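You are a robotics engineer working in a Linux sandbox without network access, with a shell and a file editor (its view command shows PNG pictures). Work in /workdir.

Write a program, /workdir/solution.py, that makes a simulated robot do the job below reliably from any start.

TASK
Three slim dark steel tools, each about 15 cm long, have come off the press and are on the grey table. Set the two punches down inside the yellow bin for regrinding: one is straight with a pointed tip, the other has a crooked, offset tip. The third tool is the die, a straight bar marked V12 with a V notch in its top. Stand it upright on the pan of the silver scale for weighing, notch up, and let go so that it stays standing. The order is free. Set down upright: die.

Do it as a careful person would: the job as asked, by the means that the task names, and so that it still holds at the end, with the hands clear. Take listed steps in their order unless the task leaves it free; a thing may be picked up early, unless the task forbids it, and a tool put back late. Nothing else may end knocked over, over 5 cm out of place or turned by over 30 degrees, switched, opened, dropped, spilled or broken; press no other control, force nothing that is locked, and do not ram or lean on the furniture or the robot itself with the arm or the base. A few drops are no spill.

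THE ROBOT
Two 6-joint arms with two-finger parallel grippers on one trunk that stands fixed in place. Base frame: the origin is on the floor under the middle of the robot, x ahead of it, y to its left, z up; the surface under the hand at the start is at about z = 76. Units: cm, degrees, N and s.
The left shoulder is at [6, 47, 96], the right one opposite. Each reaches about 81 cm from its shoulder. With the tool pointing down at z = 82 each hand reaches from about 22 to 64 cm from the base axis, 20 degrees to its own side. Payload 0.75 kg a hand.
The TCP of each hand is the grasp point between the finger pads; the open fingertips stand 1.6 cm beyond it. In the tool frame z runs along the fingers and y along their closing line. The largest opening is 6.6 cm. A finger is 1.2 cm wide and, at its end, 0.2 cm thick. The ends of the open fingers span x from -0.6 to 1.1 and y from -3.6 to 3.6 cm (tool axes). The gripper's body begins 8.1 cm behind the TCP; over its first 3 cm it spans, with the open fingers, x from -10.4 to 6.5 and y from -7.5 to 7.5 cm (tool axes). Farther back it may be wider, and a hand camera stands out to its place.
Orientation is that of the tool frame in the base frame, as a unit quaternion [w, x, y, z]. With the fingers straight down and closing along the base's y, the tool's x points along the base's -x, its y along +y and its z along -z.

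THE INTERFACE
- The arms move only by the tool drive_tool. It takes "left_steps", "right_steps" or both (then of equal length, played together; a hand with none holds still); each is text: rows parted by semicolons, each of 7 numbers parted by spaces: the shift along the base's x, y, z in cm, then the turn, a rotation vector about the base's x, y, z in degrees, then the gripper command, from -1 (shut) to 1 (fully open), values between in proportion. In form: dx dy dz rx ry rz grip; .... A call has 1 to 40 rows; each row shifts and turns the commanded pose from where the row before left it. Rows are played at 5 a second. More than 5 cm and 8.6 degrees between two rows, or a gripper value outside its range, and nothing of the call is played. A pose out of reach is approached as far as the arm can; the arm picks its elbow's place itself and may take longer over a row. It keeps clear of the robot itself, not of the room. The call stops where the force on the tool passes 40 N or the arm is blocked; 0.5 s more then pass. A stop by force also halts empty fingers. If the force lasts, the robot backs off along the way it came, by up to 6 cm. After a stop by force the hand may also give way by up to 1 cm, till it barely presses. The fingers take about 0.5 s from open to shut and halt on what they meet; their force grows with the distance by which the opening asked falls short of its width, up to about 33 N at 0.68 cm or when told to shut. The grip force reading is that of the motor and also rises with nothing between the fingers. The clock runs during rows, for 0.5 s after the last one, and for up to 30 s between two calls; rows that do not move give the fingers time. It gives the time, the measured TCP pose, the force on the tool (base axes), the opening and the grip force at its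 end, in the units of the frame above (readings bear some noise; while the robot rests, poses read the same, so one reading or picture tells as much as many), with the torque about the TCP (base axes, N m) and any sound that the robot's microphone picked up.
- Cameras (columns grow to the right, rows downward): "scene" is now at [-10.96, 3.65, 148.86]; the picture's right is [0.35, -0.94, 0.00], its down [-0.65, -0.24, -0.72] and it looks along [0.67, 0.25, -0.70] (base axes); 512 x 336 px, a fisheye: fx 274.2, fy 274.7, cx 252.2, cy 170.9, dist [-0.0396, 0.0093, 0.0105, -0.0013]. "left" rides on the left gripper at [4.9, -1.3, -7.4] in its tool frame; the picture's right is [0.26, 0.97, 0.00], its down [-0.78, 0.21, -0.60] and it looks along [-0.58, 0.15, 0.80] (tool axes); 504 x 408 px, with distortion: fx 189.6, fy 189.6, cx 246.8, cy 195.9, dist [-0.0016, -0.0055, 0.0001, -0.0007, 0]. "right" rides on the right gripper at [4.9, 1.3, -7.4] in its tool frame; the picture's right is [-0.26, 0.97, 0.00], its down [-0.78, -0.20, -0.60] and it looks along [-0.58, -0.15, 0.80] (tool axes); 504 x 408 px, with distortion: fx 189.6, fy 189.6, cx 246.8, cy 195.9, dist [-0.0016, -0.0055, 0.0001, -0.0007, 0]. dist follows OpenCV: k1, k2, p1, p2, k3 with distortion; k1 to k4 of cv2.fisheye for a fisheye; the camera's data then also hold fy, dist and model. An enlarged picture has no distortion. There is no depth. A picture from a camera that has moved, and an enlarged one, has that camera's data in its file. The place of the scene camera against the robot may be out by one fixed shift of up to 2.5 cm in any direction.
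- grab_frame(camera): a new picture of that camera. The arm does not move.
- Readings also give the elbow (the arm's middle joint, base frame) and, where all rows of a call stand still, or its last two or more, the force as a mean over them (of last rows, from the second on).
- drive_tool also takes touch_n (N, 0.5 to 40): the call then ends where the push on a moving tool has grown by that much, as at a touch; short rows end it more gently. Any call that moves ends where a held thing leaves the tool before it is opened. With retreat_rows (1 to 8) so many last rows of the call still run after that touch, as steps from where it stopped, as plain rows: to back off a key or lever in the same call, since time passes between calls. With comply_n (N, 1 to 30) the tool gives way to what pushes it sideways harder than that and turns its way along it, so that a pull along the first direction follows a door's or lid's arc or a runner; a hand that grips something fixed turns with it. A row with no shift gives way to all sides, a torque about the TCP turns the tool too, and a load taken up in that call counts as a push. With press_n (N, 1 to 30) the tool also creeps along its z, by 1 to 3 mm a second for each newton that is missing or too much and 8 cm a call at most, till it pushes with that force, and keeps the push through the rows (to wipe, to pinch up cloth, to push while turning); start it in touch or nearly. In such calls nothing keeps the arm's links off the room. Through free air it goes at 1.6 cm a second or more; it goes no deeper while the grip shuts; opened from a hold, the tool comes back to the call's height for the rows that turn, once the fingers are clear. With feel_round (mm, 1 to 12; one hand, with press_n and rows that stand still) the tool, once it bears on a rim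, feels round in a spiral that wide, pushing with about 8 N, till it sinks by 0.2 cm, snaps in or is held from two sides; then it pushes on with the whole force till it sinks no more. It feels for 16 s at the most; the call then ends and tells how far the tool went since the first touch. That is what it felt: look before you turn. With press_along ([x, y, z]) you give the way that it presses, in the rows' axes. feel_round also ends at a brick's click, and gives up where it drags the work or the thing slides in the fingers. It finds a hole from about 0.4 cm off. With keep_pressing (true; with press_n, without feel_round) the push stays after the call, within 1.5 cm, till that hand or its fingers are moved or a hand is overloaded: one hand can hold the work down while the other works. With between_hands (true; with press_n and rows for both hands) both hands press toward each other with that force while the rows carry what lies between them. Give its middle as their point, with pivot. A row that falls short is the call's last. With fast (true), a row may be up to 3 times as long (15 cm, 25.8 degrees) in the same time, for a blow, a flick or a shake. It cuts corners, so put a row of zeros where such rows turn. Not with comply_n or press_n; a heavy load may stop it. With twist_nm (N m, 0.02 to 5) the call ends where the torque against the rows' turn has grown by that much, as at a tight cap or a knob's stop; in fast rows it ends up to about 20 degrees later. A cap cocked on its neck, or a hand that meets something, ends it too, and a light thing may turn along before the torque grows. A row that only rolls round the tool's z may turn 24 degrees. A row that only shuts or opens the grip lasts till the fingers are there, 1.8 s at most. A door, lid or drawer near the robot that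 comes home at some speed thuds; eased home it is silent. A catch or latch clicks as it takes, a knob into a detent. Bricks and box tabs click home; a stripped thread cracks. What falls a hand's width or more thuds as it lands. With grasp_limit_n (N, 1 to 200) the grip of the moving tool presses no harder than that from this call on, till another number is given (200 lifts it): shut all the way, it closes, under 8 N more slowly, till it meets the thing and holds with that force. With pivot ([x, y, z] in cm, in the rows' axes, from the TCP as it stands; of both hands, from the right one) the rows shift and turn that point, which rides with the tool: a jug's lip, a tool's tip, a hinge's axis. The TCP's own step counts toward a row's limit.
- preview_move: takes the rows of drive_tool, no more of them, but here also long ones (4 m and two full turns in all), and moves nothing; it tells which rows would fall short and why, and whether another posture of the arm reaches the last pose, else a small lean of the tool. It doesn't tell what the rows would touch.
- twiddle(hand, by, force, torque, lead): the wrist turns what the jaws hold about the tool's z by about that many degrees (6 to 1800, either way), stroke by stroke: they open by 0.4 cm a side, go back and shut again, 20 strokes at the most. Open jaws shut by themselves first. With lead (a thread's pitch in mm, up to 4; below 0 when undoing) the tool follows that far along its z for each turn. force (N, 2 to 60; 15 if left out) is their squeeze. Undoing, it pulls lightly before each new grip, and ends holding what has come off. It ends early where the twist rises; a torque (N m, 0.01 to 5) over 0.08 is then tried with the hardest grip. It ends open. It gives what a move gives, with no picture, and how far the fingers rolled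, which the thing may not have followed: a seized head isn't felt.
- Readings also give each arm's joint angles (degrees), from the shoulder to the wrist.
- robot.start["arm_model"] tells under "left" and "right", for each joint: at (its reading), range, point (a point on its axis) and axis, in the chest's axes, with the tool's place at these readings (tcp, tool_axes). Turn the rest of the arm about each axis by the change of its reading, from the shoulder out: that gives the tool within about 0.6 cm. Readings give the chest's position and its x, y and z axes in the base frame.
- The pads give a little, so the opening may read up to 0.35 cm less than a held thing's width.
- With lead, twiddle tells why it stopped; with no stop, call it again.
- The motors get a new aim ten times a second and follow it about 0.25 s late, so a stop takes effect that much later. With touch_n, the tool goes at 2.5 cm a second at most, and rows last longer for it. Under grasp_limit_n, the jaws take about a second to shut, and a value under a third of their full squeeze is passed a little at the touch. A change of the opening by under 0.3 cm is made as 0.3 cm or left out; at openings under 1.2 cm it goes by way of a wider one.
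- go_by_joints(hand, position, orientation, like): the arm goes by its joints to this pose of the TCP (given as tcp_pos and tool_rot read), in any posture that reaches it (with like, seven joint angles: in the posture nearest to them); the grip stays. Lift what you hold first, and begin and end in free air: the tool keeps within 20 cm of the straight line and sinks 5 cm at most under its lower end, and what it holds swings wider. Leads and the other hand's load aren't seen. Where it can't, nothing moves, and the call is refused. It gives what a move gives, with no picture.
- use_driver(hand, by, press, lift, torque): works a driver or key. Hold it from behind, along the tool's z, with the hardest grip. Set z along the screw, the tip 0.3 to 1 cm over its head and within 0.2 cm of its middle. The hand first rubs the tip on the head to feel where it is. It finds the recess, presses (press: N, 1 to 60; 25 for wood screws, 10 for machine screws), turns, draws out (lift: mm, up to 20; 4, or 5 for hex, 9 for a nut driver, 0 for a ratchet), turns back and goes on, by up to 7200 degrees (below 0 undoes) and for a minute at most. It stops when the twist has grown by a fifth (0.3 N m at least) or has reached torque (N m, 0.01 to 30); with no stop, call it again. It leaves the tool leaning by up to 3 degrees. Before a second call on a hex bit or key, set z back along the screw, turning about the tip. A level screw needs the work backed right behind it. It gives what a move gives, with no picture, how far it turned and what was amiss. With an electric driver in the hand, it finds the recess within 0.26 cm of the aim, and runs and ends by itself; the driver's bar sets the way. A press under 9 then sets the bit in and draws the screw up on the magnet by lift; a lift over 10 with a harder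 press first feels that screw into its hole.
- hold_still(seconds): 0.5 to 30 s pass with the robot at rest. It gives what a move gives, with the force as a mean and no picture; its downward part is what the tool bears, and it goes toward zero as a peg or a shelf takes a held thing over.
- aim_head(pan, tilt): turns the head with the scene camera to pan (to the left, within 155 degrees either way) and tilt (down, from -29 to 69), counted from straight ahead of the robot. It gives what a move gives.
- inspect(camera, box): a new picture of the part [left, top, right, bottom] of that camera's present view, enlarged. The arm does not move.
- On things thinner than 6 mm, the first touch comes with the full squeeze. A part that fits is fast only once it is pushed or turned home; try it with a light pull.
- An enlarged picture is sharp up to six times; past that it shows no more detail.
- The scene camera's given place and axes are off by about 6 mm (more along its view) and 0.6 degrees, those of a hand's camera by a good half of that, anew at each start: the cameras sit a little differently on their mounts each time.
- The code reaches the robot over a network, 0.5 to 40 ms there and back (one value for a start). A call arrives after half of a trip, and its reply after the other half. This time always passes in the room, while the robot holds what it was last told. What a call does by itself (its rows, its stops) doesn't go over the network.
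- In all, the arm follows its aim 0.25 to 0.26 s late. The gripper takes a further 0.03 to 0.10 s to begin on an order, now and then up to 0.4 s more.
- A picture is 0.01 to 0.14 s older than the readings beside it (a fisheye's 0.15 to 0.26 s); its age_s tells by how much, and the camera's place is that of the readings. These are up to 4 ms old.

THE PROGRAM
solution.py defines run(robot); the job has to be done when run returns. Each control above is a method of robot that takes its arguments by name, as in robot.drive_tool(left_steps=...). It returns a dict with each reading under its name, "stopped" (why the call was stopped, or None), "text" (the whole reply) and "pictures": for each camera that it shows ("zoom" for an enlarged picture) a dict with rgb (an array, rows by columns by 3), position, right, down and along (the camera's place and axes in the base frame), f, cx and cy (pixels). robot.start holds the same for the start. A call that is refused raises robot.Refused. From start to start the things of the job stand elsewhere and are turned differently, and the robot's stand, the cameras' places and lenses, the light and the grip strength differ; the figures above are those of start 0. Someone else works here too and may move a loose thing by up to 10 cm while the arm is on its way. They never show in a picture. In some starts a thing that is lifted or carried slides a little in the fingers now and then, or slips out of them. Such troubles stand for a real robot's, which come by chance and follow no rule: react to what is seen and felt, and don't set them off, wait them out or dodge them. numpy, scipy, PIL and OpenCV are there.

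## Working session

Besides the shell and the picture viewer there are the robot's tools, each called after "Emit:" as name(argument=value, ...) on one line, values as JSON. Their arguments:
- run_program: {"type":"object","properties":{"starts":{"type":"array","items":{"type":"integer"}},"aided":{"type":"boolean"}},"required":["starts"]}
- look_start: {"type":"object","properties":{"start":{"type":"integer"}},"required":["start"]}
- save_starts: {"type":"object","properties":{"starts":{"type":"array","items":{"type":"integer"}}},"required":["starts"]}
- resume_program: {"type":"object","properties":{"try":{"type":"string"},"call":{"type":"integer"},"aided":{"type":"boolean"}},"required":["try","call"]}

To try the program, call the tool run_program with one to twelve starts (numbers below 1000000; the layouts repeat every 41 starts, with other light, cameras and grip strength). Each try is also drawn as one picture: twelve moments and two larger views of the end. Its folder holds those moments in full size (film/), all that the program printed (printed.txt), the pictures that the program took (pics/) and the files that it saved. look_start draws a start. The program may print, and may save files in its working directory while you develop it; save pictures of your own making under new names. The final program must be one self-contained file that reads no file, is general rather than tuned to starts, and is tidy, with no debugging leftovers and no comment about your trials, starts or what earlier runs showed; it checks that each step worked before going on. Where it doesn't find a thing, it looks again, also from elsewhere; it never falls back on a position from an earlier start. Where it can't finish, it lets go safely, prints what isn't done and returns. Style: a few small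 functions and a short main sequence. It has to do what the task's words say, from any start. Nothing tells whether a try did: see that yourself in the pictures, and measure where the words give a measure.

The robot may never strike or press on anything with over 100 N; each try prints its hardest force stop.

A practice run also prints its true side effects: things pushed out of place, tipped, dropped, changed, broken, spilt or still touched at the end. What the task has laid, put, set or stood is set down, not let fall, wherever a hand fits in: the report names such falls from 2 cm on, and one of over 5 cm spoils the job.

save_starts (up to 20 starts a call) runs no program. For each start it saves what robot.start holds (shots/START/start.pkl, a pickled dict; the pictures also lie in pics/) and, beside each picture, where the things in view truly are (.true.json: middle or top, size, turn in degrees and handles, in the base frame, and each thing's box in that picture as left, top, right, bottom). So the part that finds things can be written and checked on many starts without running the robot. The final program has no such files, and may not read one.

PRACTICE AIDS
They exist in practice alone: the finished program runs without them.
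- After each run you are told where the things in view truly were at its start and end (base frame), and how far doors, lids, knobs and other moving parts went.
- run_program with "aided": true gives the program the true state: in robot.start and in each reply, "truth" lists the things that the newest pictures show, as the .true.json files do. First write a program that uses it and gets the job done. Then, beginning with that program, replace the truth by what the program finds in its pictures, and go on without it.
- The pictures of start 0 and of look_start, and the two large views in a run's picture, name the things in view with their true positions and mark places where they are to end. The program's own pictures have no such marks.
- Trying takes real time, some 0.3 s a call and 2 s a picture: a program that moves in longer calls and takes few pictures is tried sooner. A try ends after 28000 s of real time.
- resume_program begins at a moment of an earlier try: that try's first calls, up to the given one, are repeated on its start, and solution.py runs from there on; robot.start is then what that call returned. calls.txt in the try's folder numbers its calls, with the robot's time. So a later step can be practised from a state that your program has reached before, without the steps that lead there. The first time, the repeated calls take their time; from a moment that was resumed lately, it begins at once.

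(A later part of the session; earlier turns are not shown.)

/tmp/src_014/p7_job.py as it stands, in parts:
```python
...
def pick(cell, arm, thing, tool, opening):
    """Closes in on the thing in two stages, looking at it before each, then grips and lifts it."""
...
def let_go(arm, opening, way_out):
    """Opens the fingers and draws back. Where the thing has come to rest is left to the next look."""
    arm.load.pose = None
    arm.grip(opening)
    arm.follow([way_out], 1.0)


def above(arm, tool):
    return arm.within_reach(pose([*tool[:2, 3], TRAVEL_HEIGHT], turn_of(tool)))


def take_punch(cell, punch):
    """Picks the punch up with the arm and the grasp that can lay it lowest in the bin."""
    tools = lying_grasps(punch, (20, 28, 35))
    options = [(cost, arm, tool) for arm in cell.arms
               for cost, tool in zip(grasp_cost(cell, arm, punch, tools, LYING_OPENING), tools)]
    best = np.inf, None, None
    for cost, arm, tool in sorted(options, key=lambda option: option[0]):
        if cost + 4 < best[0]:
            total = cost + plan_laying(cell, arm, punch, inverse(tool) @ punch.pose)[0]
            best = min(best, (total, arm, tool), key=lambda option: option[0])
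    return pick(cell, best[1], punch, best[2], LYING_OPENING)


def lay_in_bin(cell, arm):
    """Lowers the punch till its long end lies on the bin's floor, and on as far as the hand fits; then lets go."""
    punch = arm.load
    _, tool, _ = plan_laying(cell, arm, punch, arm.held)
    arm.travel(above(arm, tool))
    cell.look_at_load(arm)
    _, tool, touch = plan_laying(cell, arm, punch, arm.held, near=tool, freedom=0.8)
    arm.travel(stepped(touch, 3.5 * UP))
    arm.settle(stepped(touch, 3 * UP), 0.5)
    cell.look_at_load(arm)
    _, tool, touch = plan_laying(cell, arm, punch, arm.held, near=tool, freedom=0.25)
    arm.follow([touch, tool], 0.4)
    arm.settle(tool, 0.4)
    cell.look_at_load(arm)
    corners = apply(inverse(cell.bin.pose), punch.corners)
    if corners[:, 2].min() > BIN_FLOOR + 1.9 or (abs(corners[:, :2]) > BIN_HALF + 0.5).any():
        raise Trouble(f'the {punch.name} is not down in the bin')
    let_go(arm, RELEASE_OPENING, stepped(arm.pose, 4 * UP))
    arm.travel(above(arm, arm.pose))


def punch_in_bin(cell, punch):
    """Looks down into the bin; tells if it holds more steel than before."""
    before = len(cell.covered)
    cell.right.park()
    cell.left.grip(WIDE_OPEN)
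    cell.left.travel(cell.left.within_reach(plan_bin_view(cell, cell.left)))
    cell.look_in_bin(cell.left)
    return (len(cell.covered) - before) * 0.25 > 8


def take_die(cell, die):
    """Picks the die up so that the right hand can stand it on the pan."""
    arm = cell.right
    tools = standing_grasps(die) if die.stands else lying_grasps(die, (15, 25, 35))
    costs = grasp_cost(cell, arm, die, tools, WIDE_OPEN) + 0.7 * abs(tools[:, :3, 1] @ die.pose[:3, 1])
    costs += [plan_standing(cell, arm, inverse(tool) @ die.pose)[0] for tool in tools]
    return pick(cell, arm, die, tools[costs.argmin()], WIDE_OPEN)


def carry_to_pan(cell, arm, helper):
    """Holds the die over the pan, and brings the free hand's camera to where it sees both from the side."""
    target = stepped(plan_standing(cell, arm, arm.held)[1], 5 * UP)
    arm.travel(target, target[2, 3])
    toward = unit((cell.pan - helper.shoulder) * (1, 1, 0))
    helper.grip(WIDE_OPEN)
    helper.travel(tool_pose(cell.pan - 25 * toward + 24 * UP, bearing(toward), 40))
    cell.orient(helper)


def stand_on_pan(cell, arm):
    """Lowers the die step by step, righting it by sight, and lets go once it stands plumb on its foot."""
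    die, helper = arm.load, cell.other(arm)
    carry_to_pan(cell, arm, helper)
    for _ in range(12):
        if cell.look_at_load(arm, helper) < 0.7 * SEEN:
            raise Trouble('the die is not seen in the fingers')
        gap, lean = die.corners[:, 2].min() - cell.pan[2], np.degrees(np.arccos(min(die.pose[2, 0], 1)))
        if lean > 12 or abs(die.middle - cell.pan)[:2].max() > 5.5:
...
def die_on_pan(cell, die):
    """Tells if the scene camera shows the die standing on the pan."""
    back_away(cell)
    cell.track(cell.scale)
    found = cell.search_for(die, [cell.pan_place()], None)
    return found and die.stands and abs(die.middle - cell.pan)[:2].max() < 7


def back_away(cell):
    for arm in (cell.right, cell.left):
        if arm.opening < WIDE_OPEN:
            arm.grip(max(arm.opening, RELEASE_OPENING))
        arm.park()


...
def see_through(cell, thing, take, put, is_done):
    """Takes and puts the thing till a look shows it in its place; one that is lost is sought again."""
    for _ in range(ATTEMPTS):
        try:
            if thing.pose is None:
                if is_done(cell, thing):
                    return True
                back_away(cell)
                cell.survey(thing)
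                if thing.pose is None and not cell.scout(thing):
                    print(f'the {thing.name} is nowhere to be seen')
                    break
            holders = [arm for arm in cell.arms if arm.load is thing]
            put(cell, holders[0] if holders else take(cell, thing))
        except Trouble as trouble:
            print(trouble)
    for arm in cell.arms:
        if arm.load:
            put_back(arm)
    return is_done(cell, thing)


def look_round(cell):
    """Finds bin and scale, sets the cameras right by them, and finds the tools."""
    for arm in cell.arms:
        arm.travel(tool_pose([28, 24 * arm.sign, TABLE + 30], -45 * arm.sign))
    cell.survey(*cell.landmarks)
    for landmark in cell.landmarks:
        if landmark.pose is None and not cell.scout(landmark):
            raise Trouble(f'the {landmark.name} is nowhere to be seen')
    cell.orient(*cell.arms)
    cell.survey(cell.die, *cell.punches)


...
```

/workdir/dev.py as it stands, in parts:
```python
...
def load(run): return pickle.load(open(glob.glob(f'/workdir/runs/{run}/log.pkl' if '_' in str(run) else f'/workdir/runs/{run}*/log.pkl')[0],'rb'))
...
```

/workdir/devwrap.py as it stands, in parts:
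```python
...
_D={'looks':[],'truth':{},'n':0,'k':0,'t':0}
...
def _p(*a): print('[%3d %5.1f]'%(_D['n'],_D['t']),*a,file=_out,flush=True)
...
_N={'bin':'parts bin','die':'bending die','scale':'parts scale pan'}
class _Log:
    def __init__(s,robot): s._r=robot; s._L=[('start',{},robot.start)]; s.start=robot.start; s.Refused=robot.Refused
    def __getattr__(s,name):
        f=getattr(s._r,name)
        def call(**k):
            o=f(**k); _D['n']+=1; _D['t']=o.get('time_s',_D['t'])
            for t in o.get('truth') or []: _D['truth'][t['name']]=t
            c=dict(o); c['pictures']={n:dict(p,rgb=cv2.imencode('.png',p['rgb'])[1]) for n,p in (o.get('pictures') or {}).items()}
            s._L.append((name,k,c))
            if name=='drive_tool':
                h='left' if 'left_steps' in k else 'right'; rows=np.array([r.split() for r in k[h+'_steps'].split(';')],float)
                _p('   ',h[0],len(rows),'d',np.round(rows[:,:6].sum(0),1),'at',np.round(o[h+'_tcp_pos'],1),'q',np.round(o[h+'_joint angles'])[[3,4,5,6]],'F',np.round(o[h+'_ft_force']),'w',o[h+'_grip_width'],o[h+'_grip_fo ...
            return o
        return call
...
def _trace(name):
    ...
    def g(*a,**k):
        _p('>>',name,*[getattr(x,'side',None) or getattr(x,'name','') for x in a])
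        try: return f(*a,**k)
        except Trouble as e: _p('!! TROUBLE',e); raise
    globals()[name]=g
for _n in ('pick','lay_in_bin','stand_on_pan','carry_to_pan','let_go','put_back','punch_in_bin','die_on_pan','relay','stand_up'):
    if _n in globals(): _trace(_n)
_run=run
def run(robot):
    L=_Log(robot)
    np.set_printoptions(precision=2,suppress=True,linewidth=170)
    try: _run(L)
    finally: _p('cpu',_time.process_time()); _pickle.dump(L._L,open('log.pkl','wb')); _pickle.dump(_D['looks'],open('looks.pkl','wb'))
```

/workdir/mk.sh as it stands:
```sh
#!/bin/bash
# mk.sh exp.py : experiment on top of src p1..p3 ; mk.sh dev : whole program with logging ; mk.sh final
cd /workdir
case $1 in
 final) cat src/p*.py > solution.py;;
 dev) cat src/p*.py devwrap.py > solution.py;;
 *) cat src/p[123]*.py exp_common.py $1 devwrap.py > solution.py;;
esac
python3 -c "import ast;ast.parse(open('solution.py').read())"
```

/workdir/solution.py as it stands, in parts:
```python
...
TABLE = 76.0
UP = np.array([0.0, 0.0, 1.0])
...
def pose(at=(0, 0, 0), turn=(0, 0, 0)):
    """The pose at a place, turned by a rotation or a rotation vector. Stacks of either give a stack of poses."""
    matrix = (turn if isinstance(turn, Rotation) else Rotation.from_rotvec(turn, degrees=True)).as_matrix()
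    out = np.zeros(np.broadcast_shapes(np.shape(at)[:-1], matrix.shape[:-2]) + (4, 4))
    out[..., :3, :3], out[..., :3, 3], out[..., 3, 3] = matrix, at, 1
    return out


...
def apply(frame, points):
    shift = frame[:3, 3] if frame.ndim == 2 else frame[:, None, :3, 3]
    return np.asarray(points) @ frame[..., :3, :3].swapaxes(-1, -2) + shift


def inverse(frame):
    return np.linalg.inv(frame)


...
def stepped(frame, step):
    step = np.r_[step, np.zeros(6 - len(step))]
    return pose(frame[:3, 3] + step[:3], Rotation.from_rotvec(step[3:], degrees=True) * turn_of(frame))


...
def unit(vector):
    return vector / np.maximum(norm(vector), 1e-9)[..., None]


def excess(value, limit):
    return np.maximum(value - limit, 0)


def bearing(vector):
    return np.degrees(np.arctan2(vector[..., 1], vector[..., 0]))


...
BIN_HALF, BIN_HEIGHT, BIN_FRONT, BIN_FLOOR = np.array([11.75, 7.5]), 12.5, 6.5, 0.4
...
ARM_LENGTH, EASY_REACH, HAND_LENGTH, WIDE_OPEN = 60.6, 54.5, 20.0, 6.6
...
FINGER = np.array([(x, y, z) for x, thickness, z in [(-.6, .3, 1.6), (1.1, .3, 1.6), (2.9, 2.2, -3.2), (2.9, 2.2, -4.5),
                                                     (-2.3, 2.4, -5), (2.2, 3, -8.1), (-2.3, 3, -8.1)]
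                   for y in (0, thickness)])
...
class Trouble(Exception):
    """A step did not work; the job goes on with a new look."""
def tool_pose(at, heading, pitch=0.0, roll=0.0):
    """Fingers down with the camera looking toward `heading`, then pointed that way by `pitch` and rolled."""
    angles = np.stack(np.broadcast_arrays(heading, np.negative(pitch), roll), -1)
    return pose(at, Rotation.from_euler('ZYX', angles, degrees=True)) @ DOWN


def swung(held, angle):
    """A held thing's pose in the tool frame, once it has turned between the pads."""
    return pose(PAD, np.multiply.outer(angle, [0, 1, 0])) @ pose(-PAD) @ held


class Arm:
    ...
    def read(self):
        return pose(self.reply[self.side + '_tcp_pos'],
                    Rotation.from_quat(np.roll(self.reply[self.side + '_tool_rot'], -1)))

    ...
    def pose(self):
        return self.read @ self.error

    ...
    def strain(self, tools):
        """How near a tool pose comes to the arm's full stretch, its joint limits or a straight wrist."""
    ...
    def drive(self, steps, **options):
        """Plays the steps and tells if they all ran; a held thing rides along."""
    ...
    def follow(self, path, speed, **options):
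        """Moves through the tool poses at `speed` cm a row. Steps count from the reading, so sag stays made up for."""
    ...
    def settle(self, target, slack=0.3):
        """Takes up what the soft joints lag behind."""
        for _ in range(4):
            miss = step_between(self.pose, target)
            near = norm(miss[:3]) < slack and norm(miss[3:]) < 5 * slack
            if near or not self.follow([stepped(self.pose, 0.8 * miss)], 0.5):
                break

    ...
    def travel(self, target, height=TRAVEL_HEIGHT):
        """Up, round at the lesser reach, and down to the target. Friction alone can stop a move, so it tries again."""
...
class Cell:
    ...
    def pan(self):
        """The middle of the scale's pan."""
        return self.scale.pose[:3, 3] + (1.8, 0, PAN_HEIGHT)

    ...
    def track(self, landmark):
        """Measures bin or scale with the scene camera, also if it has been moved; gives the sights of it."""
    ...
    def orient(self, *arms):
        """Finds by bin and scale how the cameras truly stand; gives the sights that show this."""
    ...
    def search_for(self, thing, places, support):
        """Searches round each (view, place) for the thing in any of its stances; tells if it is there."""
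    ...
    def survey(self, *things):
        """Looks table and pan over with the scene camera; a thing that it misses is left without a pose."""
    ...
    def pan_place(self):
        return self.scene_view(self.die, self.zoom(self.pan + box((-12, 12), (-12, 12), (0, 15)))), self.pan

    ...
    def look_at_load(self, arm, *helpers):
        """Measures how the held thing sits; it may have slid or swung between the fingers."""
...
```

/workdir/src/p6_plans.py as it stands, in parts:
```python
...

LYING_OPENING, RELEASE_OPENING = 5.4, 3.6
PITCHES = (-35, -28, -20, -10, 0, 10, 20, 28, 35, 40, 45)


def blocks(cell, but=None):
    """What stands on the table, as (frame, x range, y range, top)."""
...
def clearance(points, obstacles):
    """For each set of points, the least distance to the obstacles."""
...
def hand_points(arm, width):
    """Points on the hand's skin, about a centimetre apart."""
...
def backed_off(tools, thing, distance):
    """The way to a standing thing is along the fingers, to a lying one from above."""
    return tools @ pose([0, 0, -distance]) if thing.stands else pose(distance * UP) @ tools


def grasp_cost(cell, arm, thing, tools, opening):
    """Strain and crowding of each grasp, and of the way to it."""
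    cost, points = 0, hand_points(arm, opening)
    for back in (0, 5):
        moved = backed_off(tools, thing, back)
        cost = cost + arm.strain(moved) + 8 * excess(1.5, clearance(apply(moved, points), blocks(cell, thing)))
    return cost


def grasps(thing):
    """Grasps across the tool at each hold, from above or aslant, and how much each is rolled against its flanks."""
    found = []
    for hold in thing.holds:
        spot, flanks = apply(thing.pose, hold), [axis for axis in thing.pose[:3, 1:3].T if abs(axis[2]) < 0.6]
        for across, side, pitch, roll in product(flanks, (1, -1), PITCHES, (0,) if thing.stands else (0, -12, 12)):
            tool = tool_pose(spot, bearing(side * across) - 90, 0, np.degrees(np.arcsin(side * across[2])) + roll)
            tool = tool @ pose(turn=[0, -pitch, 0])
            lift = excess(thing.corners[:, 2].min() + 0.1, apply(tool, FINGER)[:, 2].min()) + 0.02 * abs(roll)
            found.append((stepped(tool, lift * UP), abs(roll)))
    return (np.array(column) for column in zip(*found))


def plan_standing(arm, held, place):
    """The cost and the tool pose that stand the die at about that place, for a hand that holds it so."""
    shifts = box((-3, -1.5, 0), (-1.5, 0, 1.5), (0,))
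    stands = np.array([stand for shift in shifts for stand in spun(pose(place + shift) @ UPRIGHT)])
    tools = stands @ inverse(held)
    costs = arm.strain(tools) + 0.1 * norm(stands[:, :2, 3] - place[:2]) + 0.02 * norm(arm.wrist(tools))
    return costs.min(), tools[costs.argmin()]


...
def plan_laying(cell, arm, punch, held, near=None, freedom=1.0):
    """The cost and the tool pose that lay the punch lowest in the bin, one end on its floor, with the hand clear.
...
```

```bash
cd /workdir && python3 - <<'E'
def rep(a,b):
    global s
    assert s.count(a)==1,(s.count(a),a)
    s=s.replace(a,b)
def between(a,b): return s[s.index(a):s.index(b)]
s=open('src/p6_plans.py').read()
rep("PITCHES = (-35, -28, -20, -10, 0, 10, 20, 28, 35, 40, 45)\n","")
rep(between('def grasps(','def plan_standing('),'''def grasps(thing):
    """Grasps across the tool at each hold, from above or aslant, with the fingers off the ground."""
    flanks = [side * axis for axis in thing.pose[:3, 1:3].T if abs(axis[2]) < 0.6 for side in (1, -1)]
    slants = list(product((28, 35, 40, 45), (0,)) if thing.stands else product(range(-36, 46, 9), (0, -12, 12)))
    tools = []
    for spot, across, (pitch, roll) in product(apply(thing.pose, thing.holds), flanks, slants):
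        tool = tool_pose(spot, bearing(across) - 90, 0, np.degrees(np.arcsin(across[2])) + roll)
        tool = tool @ pose(turn=[0, -pitch, 0])
        lift = excess(thing.corners[:, 2].min() + 0.1 + 0.02 * abs(roll), apply(tool, FINGER)[:, 2].min())
        tools.append(stepped(tool, lift * UP))
    return np.array(tools)


''')
rep(between('def grasp_cost(','def grasps('),'''def grasp_cost(cell, arm, thing, tools, opening):
    """Strain and crowding of each grasp and of the way to it, and how far it is from square to the flanks."""
    squareness = abs(tools[:, :3, 1] @ thing.pose[:3, 1:3]).max(1)
    cost, points = 100 * (1 - squareness), hand_points(arm, opening)
    for back in (0, 2.5, 5):
        moved = backed_off(tools, thing, back)
        gap = clearance(apply(moved, points), blocks(cell, thing))
        cost = cost + 0.7 * arm.strain(moved) + 4 * excess(1.5, gap) + HOPELESS * (gap < 0.3)
    return cost


''')
rep("LYING_OPENING, RELEASE_OPENING = 5.4, 3.6\n","LYING_OPENING, RELEASE_OPENING = 5.4, 3.6\nHOPELESS = 25\n")
open('src/p6_plans.py','w').write(s)

s=open('src/p7_job.py').read()
rep(between('def take_punch(','def punch_in_bin('),'''def take_punch(cell, punch):
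    """Picks the punch up with the arm and the grasp that can lay it lowest in the bin."""
    tools = grasps(punch)
    toward_long_part = (unit(punch.middle - tools[:, :3, 3]) * tools[:, :3, 2]).sum(1)
    options = [(cost, arm, tool) for arm in cell.arms for cost, tool in
               zip(grasp_cost(cell, arm, punch, tools, LYING_OPENING) + 5 * excess(0.45, toward_long_part), tools)]
    options = [option for option in sorted(options, key=lambda option: option[0]) if option[0] < HOPELESS]
    if not options:
        raise Trouble(f'no hand can get at the {punch.name}')
    best = np.inf, None, None
    for cost, arm, tool in options[:16]:
        if cost + 4.5 < best[0]:
            total = cost + plan_laying(cell, arm, punch, inverse(tool) @ punch.pose)[0]
            best = min(best, (total, arm, tool), key=lambda option: option[0])
    return pick(cell, best[1], punch, best[2], LYING_OPENING)


def lay_in_bin(cell, arm):
    """Lowers the punch till its long end lies on the bin's floor, and on as far as the hand fits; then lets go."""
    punch = arm.load
    tool = plan_laying(cell, arm, punch, arm.held)[1]
    arm.travel(above(arm, tool))
    cell.look_at_load(arm)
    _, tool, touch, _ = plan_laying(cell, arm, punch, arm.held, near=tool, freedom=0.8)
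    arm.travel(stepped(touch, 3.5 * UP))
    arm.settle(stepped(touch, 3 * UP), 0.5)
    cell.look_at_load(arm)
    _, tool, touch, eased = plan_laying(cell, arm, punch, arm.held, near=tool, freedom=0.25)
    arm.follow([touch, tool], 0.4)
    punch.pose = arm.pose @ eased
    cell.look_at_load(arm)
    corners = apply(inverse(cell.bin.pose), punch.corners)
    if corners[:, 2].min() > BIN_FLOOR + 1.5 or (abs(corners[:, :2]) > BIN_HALF + 0.5).any():
        raise Trouble(f'the {punch.name} is not down in the bin')
    let_go(arm, RELEASE_OPENING, stepped(arm.pose, 4 * UP))
    arm.travel(above(arm, arm.pose))


''')
rep(between('def take_die(','def carry_to_pan('),'''def take_die(cell, die):
    """Picks the die up by its top, so that the right hand can stand it on the pan."""
    arm, tools = cell.right, grasps(die)
    costs = grasp_cost(cell, arm, die, tools, WIDE_OPEN)
    if costs.min() > HOPELESS:
        raise Trouble('no hand can get at the die')
    if die.stands:
        costs += 0.7 * abs(tools[:, :3, 1] @ die.pose[:3, 1])
        costs += [plan_standing(arm, inverse(tool) @ die.pose, cell.pan)[0] for tool in tools]
        return pick(cell, arm, die, tools[costs.argmin()], WIDE_OPEN)
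    pick(cell, arm, die, tools[np.argmin(costs + 5 * abs(tools[:, :3, 2] @ die.pose[:3, 0]))], WIDE_OPEN)
    swing_plumb(cell, arm)
    return arm


def swing_plumb(cell, arm):
    """Holds a die that lay aslant over the table and eases the grip, so that it hangs as it would stand."""
    swings = swung(arm.held, np.arange(360))
    hanging = swings[np.argmax((tool_pose([0, 0, 0], 0, 48) @ swings)[:, 2, 0])]
    arm.travel(plan_standing(arm, hanging, cell.pan + (-26, -10, 2.5))[1])
    for limit in (9, 200):
        arm.drive(np.zeros((8, 6)), grasp_limit_n=limit)
    arm.load.pose = arm.pose @ hanging
    cell.look_at_load(arm)


''')
rep("plan_standing(cell, arm, arm.held)[1]","plan_standing(arm, arm.held, cell.pan)[1]")
rep('''    cell.track(cell.scale)
    found = cell.search_for(die, [cell.pan_place()], None)''','''    found = cell.search_for(die, [cell.pan_place()], [cell.right])''')
rep('''Tells if the scene camera shows the die standing on the pan.''','''Tells if the cameras show the die standing on the pan.''')
rep('''    for arm in cell.arms:
        arm.travel(tool_pose([28, 24 * arm.sign, TABLE + 30], -45 * arm.sign))
    cell.survey(*cell.landmarks)''','''    back_away(cell)
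    cell.survey(*cell.landmarks)''')
rep('''    cell.orient(*cell.arms)
    cell.survey(cell.die''','''    cell.survey(cell.die''')
open('src/p7_job.py','w').write(s)

s=open('devwrap.py').read()
rep("'relay','stand_up'","'swing_plumb','rake'")
rep('''            o=f(**k); _D['n']+=1''','''            if name=='drive_tool': k=_drop(k)
            o=f(**k); _D['n']+=1''')
rep('''class _Log:''','''# test harness: opens the fingers in the middle of a carry. key = rounded true bin place -> {thing: (phase, row)}
_DROPS={}
exec(open('/workdir/drops.py').read()) if False else None
def _drop(k):
    plan=_D.get('drop')
    if not plan: return k
    h='left' if 'left_steps' in k else 'right'; rows=[r.split() for r in k[h+'_steps'].split(';')]
    if plan[0]>=len(rows): plan[0]-=len(rows); return k
    n=plan[0]; _D['drop']=None; _p('DROP on purpose')
    rows=rows[:n]+[rows[n][:6]+['1']]+[['0']*6+['1']]*2+[['0']*6+['-1']]*5
    return dict(k,**{h+'_steps':';'.join(' '.join(r) for r in rows[-40:])})
class _Log:''')
s=s.replace("exec(open('/workdir/drops.py').read()) if False else None\n","")
rep('''        try: return f(*a,**k)
''','''        if name in ('lay_in_bin','stand_on_pan') and _DROPS.get(a[1].load.name): _D['drop']=[_DROPS[a[1].load.name].pop(0)]
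        try: return f(*a,**k)
''')
rep('''    try: _run(L)
''','''    _r=np.random.default_rng(int(abs(robot.start['left_tcp_pos'][0])*1e4+robot.start['pictures']['scene']['f']*100))
    for _name,(_lo,_hi) in globals().get('_TEST',{}).items(): _DROPS[_name]=[int(_r.integers(_lo,_hi))]
    _p('drops',_DROPS)
    try: _run(L)
''')
open('devwrap.py','w').write(s)
s=open('mk.sh').read()
rep("dev) cat src/p*.py devwrap.py > solution.py;;","dev) cat src/p*.py devwrap.py > solution.py; [ -n \"$2\" ] && echo \"_TEST=$2\" >> solution.py;;")
open('mk.sh','w').write(s)
E
grep -A4 ">> carry_to_pan\|>> lay_in_bin" runs/014_start{6,8,15}/dbg.txt | grep '   [lr] ' | cut -c1-120
```

```text
runs/014_start6/dbg.txt-[ 41  52.4]     r 21 d [ 20.7   3.6   3.7   0.7  -3.  -24.4] at [ 66.2 -20.5  96.4] q [ 68.  14.
runs/014_start6/dbg.txt-[ 42  53.6]     l 3 d [0. 0. 0. 0. 0. 0.] at [ 32.2  46.8 106.6] q [108.   2.  90.  -1.] F [ 0. 
runs/014_start6/dbg.txt-[ 43  60.7]     l 33 d [ 17.2 -48.6  -4.7 -29.4 -26.1 -48.7] at [ 49.1  -1.5 101.3] q [54.  3. 5
runs/014_start6/dbg.txt-[104 140.6]     l 40 d [  7.2 -27.4  18.7  10.3 -32.2 -77.8] at [ 35.8   5.2 101.3] q [  67.    
runs/014_start6/dbg.txt-[105 141.7]     l 3 d [ 1.9 -2.7  0.  -1.3 -4.6 -8. ] at [ 37.6   2.5 101.1] q [  60.    1.   76
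runs/014_start6/dbg.txt-[144 210.8]     r 40 d [ -4.8  17.4  18.8  -5.5  10.1 -56.7] at [ 28.4  -4.3 101.9] q [78. -4. 7
runs/014_start6/dbg.txt-[145 213.3]     r 10 d [  2.9   5.6   0.    3.8   5.8 -43.5] at [ 31.2   1.7 101.7] q [47. -7. 8
runs/014_start8/dbg.txt-[ 42  58.1]     r 32 d [  28.6   11.7    2.3   -0.5   -1.  -128.5] at [ 63.6 -11.5  95.6] q [ 53
runs/014_start8/dbg.txt-[ 43  59.3]     l 3 d [0. 0. 0. 0. 0. 0.] at [ 32.6  47.5 106.2] q [108.  -2.  90.  -0.] F [-1. 
runs/014_start8/dbg.txt-[ 44  65.4]     l 28 d [ 15.  -39.5  -4.8 -26.9 -27.9 -43.9] at [ 47.4   8.4 100.5] q [83. -3. 4
runs/014_start8/dbg.txt-[ 91 125.6]     l 40 d [ -5.8 -22.1  18.4  11.1  -8.5 -25.1] at [ 29.9  16.8 101.2] q [ 93.   3.
runs/014_start8/dbg.txt-[ 92 126.8]     l 3 d [ 2.  -2.6  0.   4.9 -2.8  4.5] at [ 31.8  14.1 101. ] q [ 82.  -2.  86. -
runs/014_start8/dbg.txt-[131 195.0]     r 40 d [ -1.6  17.2  19.4 -13.3 -41.3  98.3] at [ 31.1   4.1 101.8] q [ 56. -16.
runs/014_start8/dbg.txt-[132 198.5]     r 15 d [  4.2   8.7   0.    2.3 -18.7  60.3] at [ 35.2  12.8 101.3] q [ 49.   7.
runs/014_start15/dbg.txt-[ 42  50.9]     r 17 d [ 15.5   6.9   4.4   0.4  -3.5 -44.1] at [ 63.3 -10.3  97.2] q [ 58. -22
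runs/014_start15/dbg.txt-[ 43  52.0]     l 3 d [0. 0. 0. 0. 0. 0.] at [ 32.1  47.3 106.8] q [108.   0.  91.  -1.] F [ 0.
runs/014_start15/dbg.txt-[ 44  58.2]     l 28 d [ 15.6 -38.9  -4.7 -27.  -28.9 -43.2] at [ 47.5   8.6 101.5] q [84.  2. 
runs/014_start15/dbg.txt-[ 97 125.8]     l 40 d [ -5.  -18.4  18.2   6.6  -1.9  12.5] at [ 30.7  21.2 101. ] q [108.   7
runs/014_start15/dbg.txt-[ 98 129.5]     l 16 d [ 6.2 -6.7  0.   8.   7.5 74.2] at [ 37.1  14.  100.8] q [72. -3. 90. 44
runs/014_start15/dbg.txt-[137 188.8]     l 40 d [   1.1    7.7   20.    15.7  -37.7 -101.3] at [ 32.3   2.  103.8] q [  
runs/014_start15/dbg.txt-[138 191.3]     l 10 d [10.2  7.8  0.   0.   0.  14.5] at [ 42.4   9.6 103.8] q [  44.    5.   
```

```bash
cd /workdir && ./mk.sh dev "{'die':(1,10),'straight punch':(16,34)}" && tail -2 solution.py
```

```text
    finally: _p('cpu',_time.process_time()); _pickle.dump(L._L,open('log.pkl','wb')); _pickle.dump(_D['looks'],open('looks.pkl','wb'))
_TEST={'die':(1,10),'straight punch':(16,34)}
```

Emit:
run_program(starts=[23,24,25,26], aided=true)

```text
start 23: the program ran to its end; ended at 1087 s after 1236 calls; force stops 6, the hardest at 40 N; side effects: die12 tipped; die12 was dropped, not set down; bending die was let fall 12 cm into its place; picture: runs/015_start23/film.png
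truly, at the start (base frame, cm): straight punch middle [36.0, 31.0, 76.7], turned -90.0 degrees; parts bin middle [38.4, 8.8, 82.2], turned 4.0 degrees; offset punch middle [31.5, -14.0, 76.7], turned -171.0 degrees; bending die middle [39.2, -18.9, 83.5], turned 3.0 degrees; parts scale pan top [64.8, -15.0, 77.8], turned -90.0 degrees; parts scale tare button middle [54.4, -20.5, 77.9], slid to -0.0 (shut 0.0, open 0.2); bend key middle [54.5, -35.0, 84.3], slid to -0.0 (shut 0.0, open 0.5)
truly, at the end (base frame, cm): straight punch middle [38.8, 7.6, 77.1], turned -88.0 degrees; parts bin middle [38.4, 8.8, 82.2], turned 4.0 degrees; offset punch middle [31.5, -14.0, 76.7], turned -171.0 degrees; bending die middle [45.8, -15.4, 78.1], turned 82.0 degrees; parts scale pan top [64.8, -15.0, 77.8], turned -90.0 degrees; bend key middle [54.5, -35.0, 84.3], slid to -0.0 (shut 0.0, open 0.5); parts scale tare button middle [54.4, -20.5, 77.9], slid to -0.0 (shut 0.0, open 0.2); belt run key middle [54.5, -42.0, 84.3], slid to -0.0 (shut 0.0, open 0.5); angle bracket middle [56.8, 42.0, 78.7], turned -87.0 degrees; channel bracket middle [57.0, 56.0, 77.5], turned -93.0 degrees; microfibre cloth middle [35.7, -49.2, 76.3], its own corners [[24.8, -37.9, 76.3], [24.3, -59.4, 76.4], [45.9, -60.0, 76.3], [46.4, -38.6, 76.4]], 100% lying open; control switch middle [63.2, -35.0, 84.7], turned to 45.0 degrees (shut -45.0, open 45.0); belt stop key middle [54.5, -49.0, 84.3], slid to -0.0 (shut 0.0, open 0.5); parts scale middle [63.0, -15.0, 76.9], turned -90.0 degrees; channel bracket middle [57.0, 70.0, 77.5], turned -85.0 degrees; angle dial middle [63.2, -43.5, 84.7], turned to -50.0 degrees (shut -50.0, open 50.0)
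truly, parts that move: parts scale tare button slides from 0 (shut) to 2 (open) mm: -0 at the start, -0 to -0 on the way, -0 at the end; bend key slides from 0 (shut) to 5 (open) mm: -0 at the start, -0 to -0 on the way, -0 at the end; belt stop key slides from 0 (shut) to 5 (open) mm: -0 at the start, -0 to -0 on the way, -0 at the end; back gauge switch turns from -45 (shut) to 45 (open) degrees: -45 at the start, -45 to -45 on the way, -45 at the end; angle dial turns from -50 (shut) to 50 (open) degrees: -50 at the start, -50 to -50 on the way, -50 at the end; regrip switch turns from -45 (shut) to 45 (open) degrees: -45 at the start, -45 to -45 on the way, -45 at the end; control switch turns from -45 (shut) to 45 (open) degrees: 45 at the start, 45 to 45 on the way, 45 at the end; belt run key slides from 0 (shut) to 5 (open) mm: -0 at the start, -0 to -0 on the way, -0 at the end
the die left the fingers
the die does not come plumb
the right arm was stopped on its way
the die does not come plumb
the die does not come plumb
the die does not come plumb
the die does not come plumb
the straight punch left the fingers
the offset punch is not where it was
the offset punch is not where it was
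the offset punch is not where it was
the offset punch is not where it was
the offset punch is not where it was
the offset punch is not where it was
the offset punch is not where it was
the offset punch is not where it was
Not done: the die is not seen in its place.
Not done: the offset punch is not seen in its place.

start 24: the program ran to its end; ended at 577 s after 372 calls; force stops 0; side effects: none; picture: runs/015_start24/film.png
truly, at the start (base frame, cm): straight punch middle [36.0, 31.0, 76.7], turned -90.0 degrees; parts bin middle [38.0, 4.7, 82.2], turned -79.0 degrees; offset punch middle [31.5, -14.0, 76.7], turned -171.0 degrees; bending die middle [28.2, -28.6, 83.5], turned 79.0 degrees; parts scale pan top [64.8, -15.0, 77.8], turned -90.0 degrees; parts scale tare button middle [54.4, -20.5, 77.9], slid to -0.0 (shut 0.0, open 0.2)
truly, at the end (base frame, cm): straight punch middle [37.3, 4.6, 77.1], turned -135.0 degrees; parts bin middle [38.0, 4.7, 82.2], turned -79.0 degrees; offset punch middle [35.0, 7.9, 77.1], turned 118.0 degrees; bending die middle [65.3, -12.1, 85.3], turned -51.0 degrees; parts scale pan top [64.8, -15.0, 77.8], turned -90.0 degrees; microfibre cloth middle [35.7, -49.2, 76.3], its own corners [[24.8, -37.9, 76.3], [24.3, -59.4, 76.4], [45.9, -60.0, 76.3], [46.5, -38.6, 76.4]], 100% lying open; belt run key middle [54.5, -42.0, 84.3], slid to -0.0 (shut 0.0, open 0.5); counter reset key middle [54.5, -56.0, 84.3], slid to -0.0 (shut 0.0, open 0.5); bend key middle [54.5, -35.0, 84.3], slid to -0.0 (shut 0.0, open 0.5); angle bracket middle [56.8, 42.0, 78.7], turned -87.0 degrees; back gauge switch middle [59.0, -61.3, 84.7], turned to -45.0 degrees (shut -45.0, open 45.0); channel bracket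 middle [57.0, 56.0, 77.5], turned -93.0 degrees; angle dial middle [63.2, -43.5, 84.7], turned to -50.0 degrees (shut -50.0, open 50.0); regrip switch middle [63.2, -52.0, 84.7], turned to -45.0 degrees (shut -45.0, open 45.0); control switch middle [63.2, -35.0, 84.7], turned to 45.0 degrees (shut -45.0, open 45.0); channel bracket middle [57.0, 70.0, 77.5], turned -85.0 degrees
truly, parts that move: parts scale tare button slides from 0 (shut) to 2 (open) mm: -0 at the start, -0 to -0 on the way, -0 at the end; bend key slides from 0 (shut) to 5 (open) mm: -0 at the start, -0 to -0 on the way, -0 at the end; back gauge switch turns from -45 (shut) to 45 (open) degrees: -45 at the start, -45 to -45 on the way, -45 at the end; angle dial turns from -50 (shut) to 50 (open) degrees: -50 at the start, -50 to -50 on the way, -50 at the end; regrip switch turns from -45 (shut) to 45 (open) degrees: -45 at the start, -45 to -45 on the way, -45 at the end; control switch turns from -45 (shut) to 45 (open) degrees: 45 at the start, 45 to 45 on the way, 45 at the end; emergency stop slides from 0 (shut) to 8 (open) mm: 0 at the start, 0 to 0 on the way, 0 at the end; belt stop key slides from 0 (shut) to 5 (open) mm: -0 at the start, -0 to -0 on the way, -0 at the end
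the die left the fingers
the die has been moved
the die has been moved
the die is not where it was
the die has been moved
the straight punch left the fingers
the offset punch is not where it was
the offset punch is not where it was
the offset punch is not where it was

start 25: the program ran to its end; ended at 350 s after 245 calls; force stops 0; side effects: none; picture: runs/015_start25/film.png
truly, at the start (base frame, cm): straight punch middle [36.0, 36.0, 76.7], turned -90.0 degrees; parts bin middle [38.3, 13.4, 82.2], turned 90.0 degrees; offset punch middle [31.5, -9.0, 76.7], turned -171.0 degrees; bending die middle [42.6, -14.3, 83.5], turned -175.0 degrees; parts scale pan top [64.8, -10.0, 77.8], turned -90.0 degrees; bend key middle [54.5, -30.0, 84.3], slid to -0.0 (shut 0.0, open 0.5); gauge slider middle [70.7, 19.7, 92.0], slid to 0.0 (shut 0.0, open 9.8)
truly, at the end (base frame, cm): straight punch middle [37.5, 12.6, 77.1], turned -145.0 degrees; parts bin middle [38.3, 13.4, 82.2], turned 90.0 degrees; offset punch middle [38.9, 8.3, 77.1], turned -80.0 degrees; bending die middle [63.1, -10.8, 85.3], turned 121.0 degrees; parts scale pan top [64.8, -10.0, 77.8], turned -90.0 degrees; microfibre cloth middle [35.7, -44.2, 76.3], its own corners [[24.8, -32.9, 76.3], [24.3, -54.4, 76.4], [45.9, -55.0, 76.3], [46.5, -33.6, 76.4]], 100% lying open; belt stop key middle [54.5, -44.0, 84.3], slid to -0.0 (shut 0.0, open 0.5); belt run key middle [54.5, -37.0, 84.3], slid to -0.0 (shut 0.0, open 0.5); back gauge switch middle [59.0, -56.3, 84.7], turned to -45.0 degrees (shut -45.0, open 45.0); bend key middle [54.5, -30.0, 84.3], slid to -0.0 (shut 0.0, open 0.5); regrip switch middle [63.2, -47.0, 84.7], turned to -45.0 degrees (shut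 -45.0, open 45.0); angle dial middle [63.2, -38.5, 84.7], turned to -50.0 degrees (shut -50.0, open 50.0); angle bracket middle [56.8, 47.0, 78.7], turned -87.0 degrees; channel bracket middle [57.0, 61.0, 77.5], turned -93.0 degrees; control switch middle [63.2, -30.0, 84.7], turned to 45.0 degrees (shut -45.0, open 45.0); emergency stop middle [69.8, -55.8, 86.0], slid to 0.0 (shut 0.0, open 0.8)
truly, parts that move: bend key slides from 0 (shut) to 5 (open) mm: -0 at the start, -0 to -0 on the way, -0 at the end; gauge slider slides from 0 (shut) to 98 (open) mm: 0 at the start, 0 to 0 on the way, 0 at the end; counter reset key slides from 0 (shut) to 5 (open) mm: -0 at the start, -0 to -0 on the way, -0 at the end; back gauge switch turns from -45 (shut) to 45 (open) degrees: -45 at the start, -45 to -45 on the way, -45 at the end; regrip switch turns from -45 (shut) to 45 (open) degrees: -45 at the start, -45 to -45 on the way, -45 at the end; angle dial turns from -50 (shut) to 50 (open) degrees: -50 at the start, -50 to -50 on the way, -50 at the end; control switch turns from -45 (shut) to 45 (open) degrees: 45 at the start, 45 to 45 on the way, 45 at the end; belt stop key slides from 0 (shut) to 5 (open) mm: -0 at the start, -0 to -0 on the way, -0 at the end
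the die left the fingers
the straight punch has been moved
the straight punch left the fingers

start 26: the program ran to its end; ended at 377 s after 247 calls; force stops 1, the hardest at 40 N; side effects: punch was dropped, not set down; picture: runs/015_start26/film.png
truly, at the start (base frame, cm): straight punch middle [36.0, 36.0, 76.7], turned -90.0 degrees; parts bin middle [31.4, 12.5, 82.2], turned 4.0 degrees; offset punch middle [31.5, -9.0, 76.7], turned -171.0 degrees; bending die middle [44.8, -7.7, 83.5], turned 60.0 degrees; parts scale pan top [64.8, -10.0, 77.8], turned -90.0 degrees; gauge slider middle [70.7, 19.6, 92.0], slid to 0.0 (shut 0.0, open 9.8); parts scale tare button middle [54.4, -15.5, 77.9], slid to -0.0 (shut 0.0, open 0.2); bend key middle [54.5, -30.0, 84.3], slid to -0.0 (shut 0.0, open 0.5)
truly, at the end (base frame, cm): straight punch middle [24.4, 22.3, 89.2], turned -7.0 degrees; parts bin middle [31.4, 12.5, 82.2], turned 4.0 degrees; offset punch middle [32.6, 9.0, 77.1], turned 165.0 degrees; bending die middle [64.1, -13.4, 85.3], turned 130.0 degrees; parts scale pan top [64.8, -10.0, 77.8], turned -90.0 degrees; microfibre cloth middle [35.7, -44.2, 76.3], its own corners [[24.8, -32.9, 76.3], [24.3, -54.4, 76.4], [45.9, -55.0, 76.3], [46.4, -33.6, 76.4]], 100% lying open; counter reset key middle [54.5, -51.0, 84.3], slid to -0.0 (shut 0.0, open 0.5); belt run key middle [54.5, -37.0, 84.3], slid to -0.0 (shut 0.0, open 0.5); bend key middle [54.5, -30.0, 84.3], slid to -0.0 (shut 0.0, open 0.5); back gauge switch middle [59.0, -56.3, 84.7], turned to -45.0 degrees (shut -45.0, open 45.0); angle bracket middle [56.8, 47.0, 78.7], turned -87.0 degrees; regrip switch middle [63.2, -47.0, 84.7], turned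 to -45.0 degrees (shut -45.0, open 45.0); channel bracket middle [57.0, 61.0, 77.5], turned -93.0 degrees; angle dial middle [63.2, -38.5, 84.7], turned to -50.0 degrees (shut -50.0, open 50.0); control switch middle [63.2, -30.0, 84.7], turned to 45.0 degrees (shut -45.0, open 45.0); sanding block middle [65.0, 35.5, 77.5], turned -2.0 degrees
truly, parts that move: gauge slider slides from 0 (shut) to 98 (open) mm: 0 at the start, 0 to 0 on the way, 0 at the end; parts scale tare button slides from 0 (shut) to 2 (open) mm: -0 at the start, -0 to -0 on the way, -0 at the end; bend key slides from 0 (shut) to 5 (open) mm: -0 at the start, -0 to -0 on the way, -0 at the end; belt stop key slides from 0 (shut) to 5 (open) mm: -0 at the start, -0 to -0 on the way, -0 at the end; counter reset key slides from 0 (shut) to 5 (open) mm: -0 at the start, -0 to -0 on the way, -0 at the end; back gauge switch turns from -45 (shut) to 45 (open) degrees: -45 at the start, -45 to -45 on the way, -45 at the end; angle dial turns from -50 (shut) to 50 (open) degrees: -50 at the start, -50 to -50 on the way, -50 at the end; control switch turns from -45 (shut) to 45 (open) degrees: 45 at the start, 45 to 45 on the way, 45 at the end
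the straight punch left the fingers
no hand can get at the straight punch
no hand can get at the straight punch
no hand can get at the straight punch
no hand can get at the straight punch
no hand can get at the straight punch
no hand can get at the straight punch
no hand can get at the straight punch
Not done: the straight punch is not seen in its place.
```

```bash
cd /workdir && cat > ev.sh <<'E'
#!/bin/bash
# ev.sh run [from to] : event lines of a run's dbg.txt
grep -v '  orient' runs/$1/dbg.txt | grep -v '^\[.*\]     [lr] ' | awk -v a=${2:-0} -v b=${3:-99999} '{n=substr($0,2)+0} n>=a&&n<=b' | sed 's/ [0-9.]*s$//; s/  */ /g' | cut -c1-${W:-190}
E
chmod +x ev.sh; ./ev.sh 015_start23 0 260; echo; ./ev.sh 015_start23 | grep -n "offset" | head -12
```

```text
[ 0 0.0] drops {'die': [2], 'straight punch': [24]}
[ 12 17.9] search_for True 0.80 bin at [37.4 9.9 76. ] az -86 lean 90.0 low 76.00 | TRUE [38.4, 8.8, 82.2] yaw 4.0 tilt 0 low 76.0
[ 13 17.9] search_for True 0.87 scale at [ 62.8 -14.2 76. ] az 0 lean 90.0 low 77.30 | TRUE [64.8, -15.0, 77.8] yaw -90.0 tilt None low 0
[ 26 17.9] search_for True 0.69 die at [ 39.3 -18.6 83.5] az -76 lean 0.0 low 76.00 ax [-0. -0.] | TRUE [39.2, -18.9, 83.5] yaw 3.0 tilt 0 low 76.0
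[ 28 17.9] search_for True 0.78 straight punch at [36.5 31.3 76.7] az 90 lean 90.0 low 76.00 | TRUE [36.0, 31.0, 76.7] yaw -90.0 tilt 90 low 76.0
[ 30 17.9] search_for True 0.73 offset punch at [ 31.9 -13.8 76.7] az -90 lean 90.0 low 76.00 | TRUE [31.5, -14.0, 76.7] yaw -171.0 tilt 90 low 76.0
[ 30 17.9] >> pick right die 
[ 36 44.7] look_at True 0.77 [0.77, 0.69] die at [ 39.5 -18.9 83.5] az -80 lean 0.0 low 76.00 ax [-0. -0.] | TRUE [39.2, -18.9, 83.5] yaw 3.0 tilt 0 low 76.0 [ 0. 0. 0.3 -0.3 -0.3 3.4]
[ 41 48.3] look_at True 0.80 [0.8, 0.71] die at [ 39.4 -19. 83.5] az -83 lean 0.0 low 76.00 ax [-0. -0.] | TRUE [39.2, -18.9, 83.5] yaw 3.0 tilt 0 low 76.0 [ 0. -0. 0.2 -0. -0.2 3.7]
[ 44 55.9] >> stand_on_pan right
[ 44 55.9] >> carry_to_pan right left
[ 44 55.9] DROP on purpose
[ 45 58.8] !! TROUBLE the die left the fingers
[ 45 58.8] !! TROUBLE the die left the fingers
[ 45 58.8] >> die_on_pan die
[ 51 65.5] search_for False 0.38 die none
[ 64 68.3] search_for True 0.79 die at [ 40.2 -29.1 77.8] az -84 lean 90.0 low 75.85 | TRUE [39.2, -29.2, 77.9] yaw 6.0 tilt 92 low 75.7
[ 64 68.3] >> pick right die 
[ 70 82.9] look_at True 0.59 [0.59, 0.8] die at [ 39.5 -29. 77.8] az -84 lean 90.0 low 75.85 | TRUE [39.2, -29.2, 77.9] yaw 6.0 tilt 92 low 75.7 [ 0.1 -0.1 0.2 -1.9 1.6 2.2]
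[ 75 86.0] look_at True 0.59 [0.59, 0.78] die at [ 39.3 -28.8 77.8] az -84 lean 90.0 low 75.85 | TRUE [39.2, -29.2, 77.9] yaw 6.0 tilt 92 low 75.7 [ 0.1 0. -0.2 -1.5 1.4 2.2]
[ 79 96.8] >> swing_plumb right
[ 86 109.2] look_at_load 0.69 0.66 [0.66, 0.6] die at [ 39.9 -25.5 88.1] az 54 lean 21.5 low 80.85 ax [ 9.4 18.7] | TRUE [39.6, -24.8, 88.6] yaw -31.0 tilt 22 low 80.9 [ 0. 0.3 -0.2 0.3 -0.9
[ 86 109.2] >> stand_on_pan right
[ 86 109.2] >> carry_to_pan right left
[ 97 121.7] look_at_load 0.46 0.40 [0.64, 0.23, 0.31] die at [ 52.8 -22.3 90.7] az 28 lean 1.5 low 83.15 ax [-1.4 0.5] | TRUE [53.2, -21.6, 90.6] yaw -60.0 tilt 11 low 82.9 [-0.1 -0.3 1. 1.5
[ 97 121.7] >> carry_to_pan right left
[108 129.1] look_at_load 0.83 0.81 [0.7, 0.76, 0.75] die at [ 65.2 -15.6 88.2] az 50 lean 16.0 low 80.76 ax [10. 12.2] | TRUE [64.4, -15.0, 88.2] yaw -36.0 tilt 16 low 80.5 [-0. -0.1 -0.2 -1
[108 129.1] >> carry_to_pan right left
[119 136.7] look_at_load 0.69 0.43 [0.65, 0.65, 0.26] die at [ 68. -15.7 89.5] az 6 lean 5.1 low 81.95 ax [ 4.4 -2.5] | TRUE [65.7, -14.0, 90.3] yaw -86.0 tilt 1 low 82.8 [-0.3 -0.1 0. 1. 0.
[125 143.1] look_at_load 0.65 0.64 [0.54, 0.65, 0.16] die at [ 68.5 -16.2 86.5] az 8 lean 1.4 low 78.93 ax [ 1.1 -0.9] | TRUE [66.5, -14.4, 87.1] yaw -86.0 tilt 5 low 79.5 [ 0.2 -0.1 0.1 0.6
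[131 146.7] look_at_load 0.71 0.71 [0.65, 0.66, 0.22] die at [ 68.7 -16.4 85.3] az 4 lean 1.1 low 77.75 ax [-0.6 0.9] | TRUE [66.7, -14.7, 85.8] yaw -86.0 tilt 6 low 78.1 [-0.3 -0. -0.1 0.6 
[132 149.6] >> let_go right 
[134 154.0] >> die_on_pan die
[140 163.2] search_for False 0.54 die none
[154 165.5] search_for False 0.50 die none
[158 177.1] search_for False 0.00 die none
[162 179.6] search_for False 0.33 die none
[167 188.4] search_for False 0.43 die none
[172 194.7] search_for False 0.43 die none
[177 202.9] search_for False 0.40 die none
[181 208.0] search_for True 0.83 die at [ 66.1 -15. 83.5] az 13 lean 0.0 low 76.00 ax [ 0. -0.] | TRUE [67.3, -15.2, 85.3] yaw -86.0 tilt 0 low 77.8
[182 210.6] >> pick right die 
[188 214.9] look_at True 0.82 [0.82] die at [ 66.5 -16.1 83.5] az 7 lean 0.0 low 76.00 ax [ 0. -0.] | TRUE [67.3, -15.2, 85.3] yaw -86.0 tilt 0 low 77.8 [-0.5 0.3 1.1 -0.1 -0.7 2.8]
[193 218.3] look_at True 0.79 [0.79] die at [ 67.1 -16.5 83.5] az 4 lean 0.0 low 76.00 ax [ 0. -0.] | TRUE [67.3, -15.2, 85.3] yaw -86.0 tilt 0 low 77.8 [-0.2 0.1 0.6 -0.2 -1. 3. ]
[196 225.8] >> stand_on_pan right
[196 225.8] >> carry_to_pan right left
[210 240.1] look_at_load 0.64 0.56 [0.51, 0.64, 0.42] die at [ 68.3 -16.8 85.9] az 19 lean 3.0 low 78.35 ax [2.8 1.2] | TRUE [66.7, -16.2, 85.3] yaw -70.0 tilt 4 low 77.7 [ 0.4 0.3 0.6 -0.4 
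[216 243.8] look_at_load 0.60 0.62 [0.53, 0.55, 0.4] die at [ 69.3 -16.6 86. ] az 19 lean 1.3 low 78.48 ax [ 1.2 -0.3] | TRUE [67.5, -15.9, 85.3] yaw -71.0 tilt 2 low 77.8 [ 0.4 0.3 0.7 -0.2
[222 247.4] look_at_load 0.64 0.62 [0.52, 0.64, 0.38] die at [ 69.8 -16.5 85.8] az 20 lean 1.0 low 78.27 ax [-0.9 -0.6] | TRUE [68.1, -15.7, 85.3] yaw -71.0 tilt 2 low 77.8 [0.3 0.3 0.7 0.1 
[228 250.9] look_at_load 0.63 0.63 [0.53, 0.64, 0.35] die at [ 69.7 -16.4 85.8] az 20 lean 0.9 low 78.30 ax [-0.8 -0.3] | TRUE [68.1, -15.7, 85.3] yaw -71.0 tilt 2 low 77.8 [0.3 0.3 0.7 0.2 
[234 254.4] look_at_load 0.63 0.62 [0.51, 0.63, 0.37] die at [ 69.7 -16.4 85.9] az 19 lean 1.6 low 78.33 ax [-1.6 0.4] | TRUE [68.1, -15.7, 85.3] yaw -71.0 tilt 2 low 77.8 [ 0.4 0.3 0.8 -0.3
[240 258.0] look_at_load 0.63 0.61 [0.53, 0.62, 0.35] die at [ 69.7 -16.4 85.8] az 20 lean 0.8 low 78.28 ax [-0.6 -0.5] | TRUE [68.1, -15.8, 85.3] yaw -70.0 tilt 1 low 77.8 [ 0.3 0.3 0.7 -0.
[246 261.1] look_at_load 0.64 0.60 [0.54, 0.61, 0.4] die at [ 69.6 -16.5 85.9] az 19 lean 1.2 low 78.36 ax [-1.1 -0.4] | TRUE [68.1, -15.8, 85.3] yaw -70.0 tilt 1 low 77.8 [ 0.4 0.3 0.7 -0.3
[252 264.5] look_at_load 0.63 0.60 [0.54, 0.61, 0.35] die at [ 69.5 -16.5 85.8] az 19 lean 0.9 low 78.31 ax [-0.4 -0.8] | TRUE [68.0, -15.8, 85.3] yaw -71.0 tilt 1 low 77.8 [ 0.5 0.3 0.7 -0.
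[258 267.3] look_at_load 0.62 0.60 [0.53, 0.61, 0.37] die at [ 69.6 -16.5 85.9] az 19 lean 1.2 low 78.36 ax [-0.5 -1. ] | TRUE [68.0, -15.8, 85.3] yaw -71.0 tilt 1 low 77.8 [ 0.4 0.3 0.7 -0.

6:[ 30 17.9] search_for True 0.73 offset punch at [ 31.9 -13.8 76.7] az -90 lean 90.0 low 76.00 | TRUE [31.5, -14.0, 76.7] yaw -171.0 tilt 90 low 76.0
211:[1010 730.8] >> pick right offset punch 
212:[1018 756.0] look_at False 0.30 [] offset punch none [ 0. -0.1 -0.5 -2.6 -1.8 2.8]
213:[1018 756.0] !! TROUBLE the offset punch is not where it was
214:[1018 756.0] >> punch_in_bin offset punch
216:[1041 782.6] search_for True 0.67 offset punch at [ 30.8 -14.4 76.7] az -90 lean 90.0 low 76.00 | TRUE [31.5, -14.0, 76.7] yaw -171.0 tilt 90 low 76.0
217:[1041 782.6] >> pick right offset punch 
218:[1047 801.7] look_at False 0.53 [] offset punch none [ 0. 0.4 0. 0.2 -3.7 1.1]
219:[1047 801.7] !! TROUBLE the offset punch is not where it was
220:[1047 801.7] >> punch_in_bin offset punch
222:[1070 827.0] search_for True 0.67 offset punch at [ 31.6 -14.9 76.8] az -90 lean 90.0 low 76.00 | TRUE [31.5, -14.0, 76.7] yaw -171.0 tilt 90 low 76.0
223:[1070 827.0] >> pick right offset punch 
```

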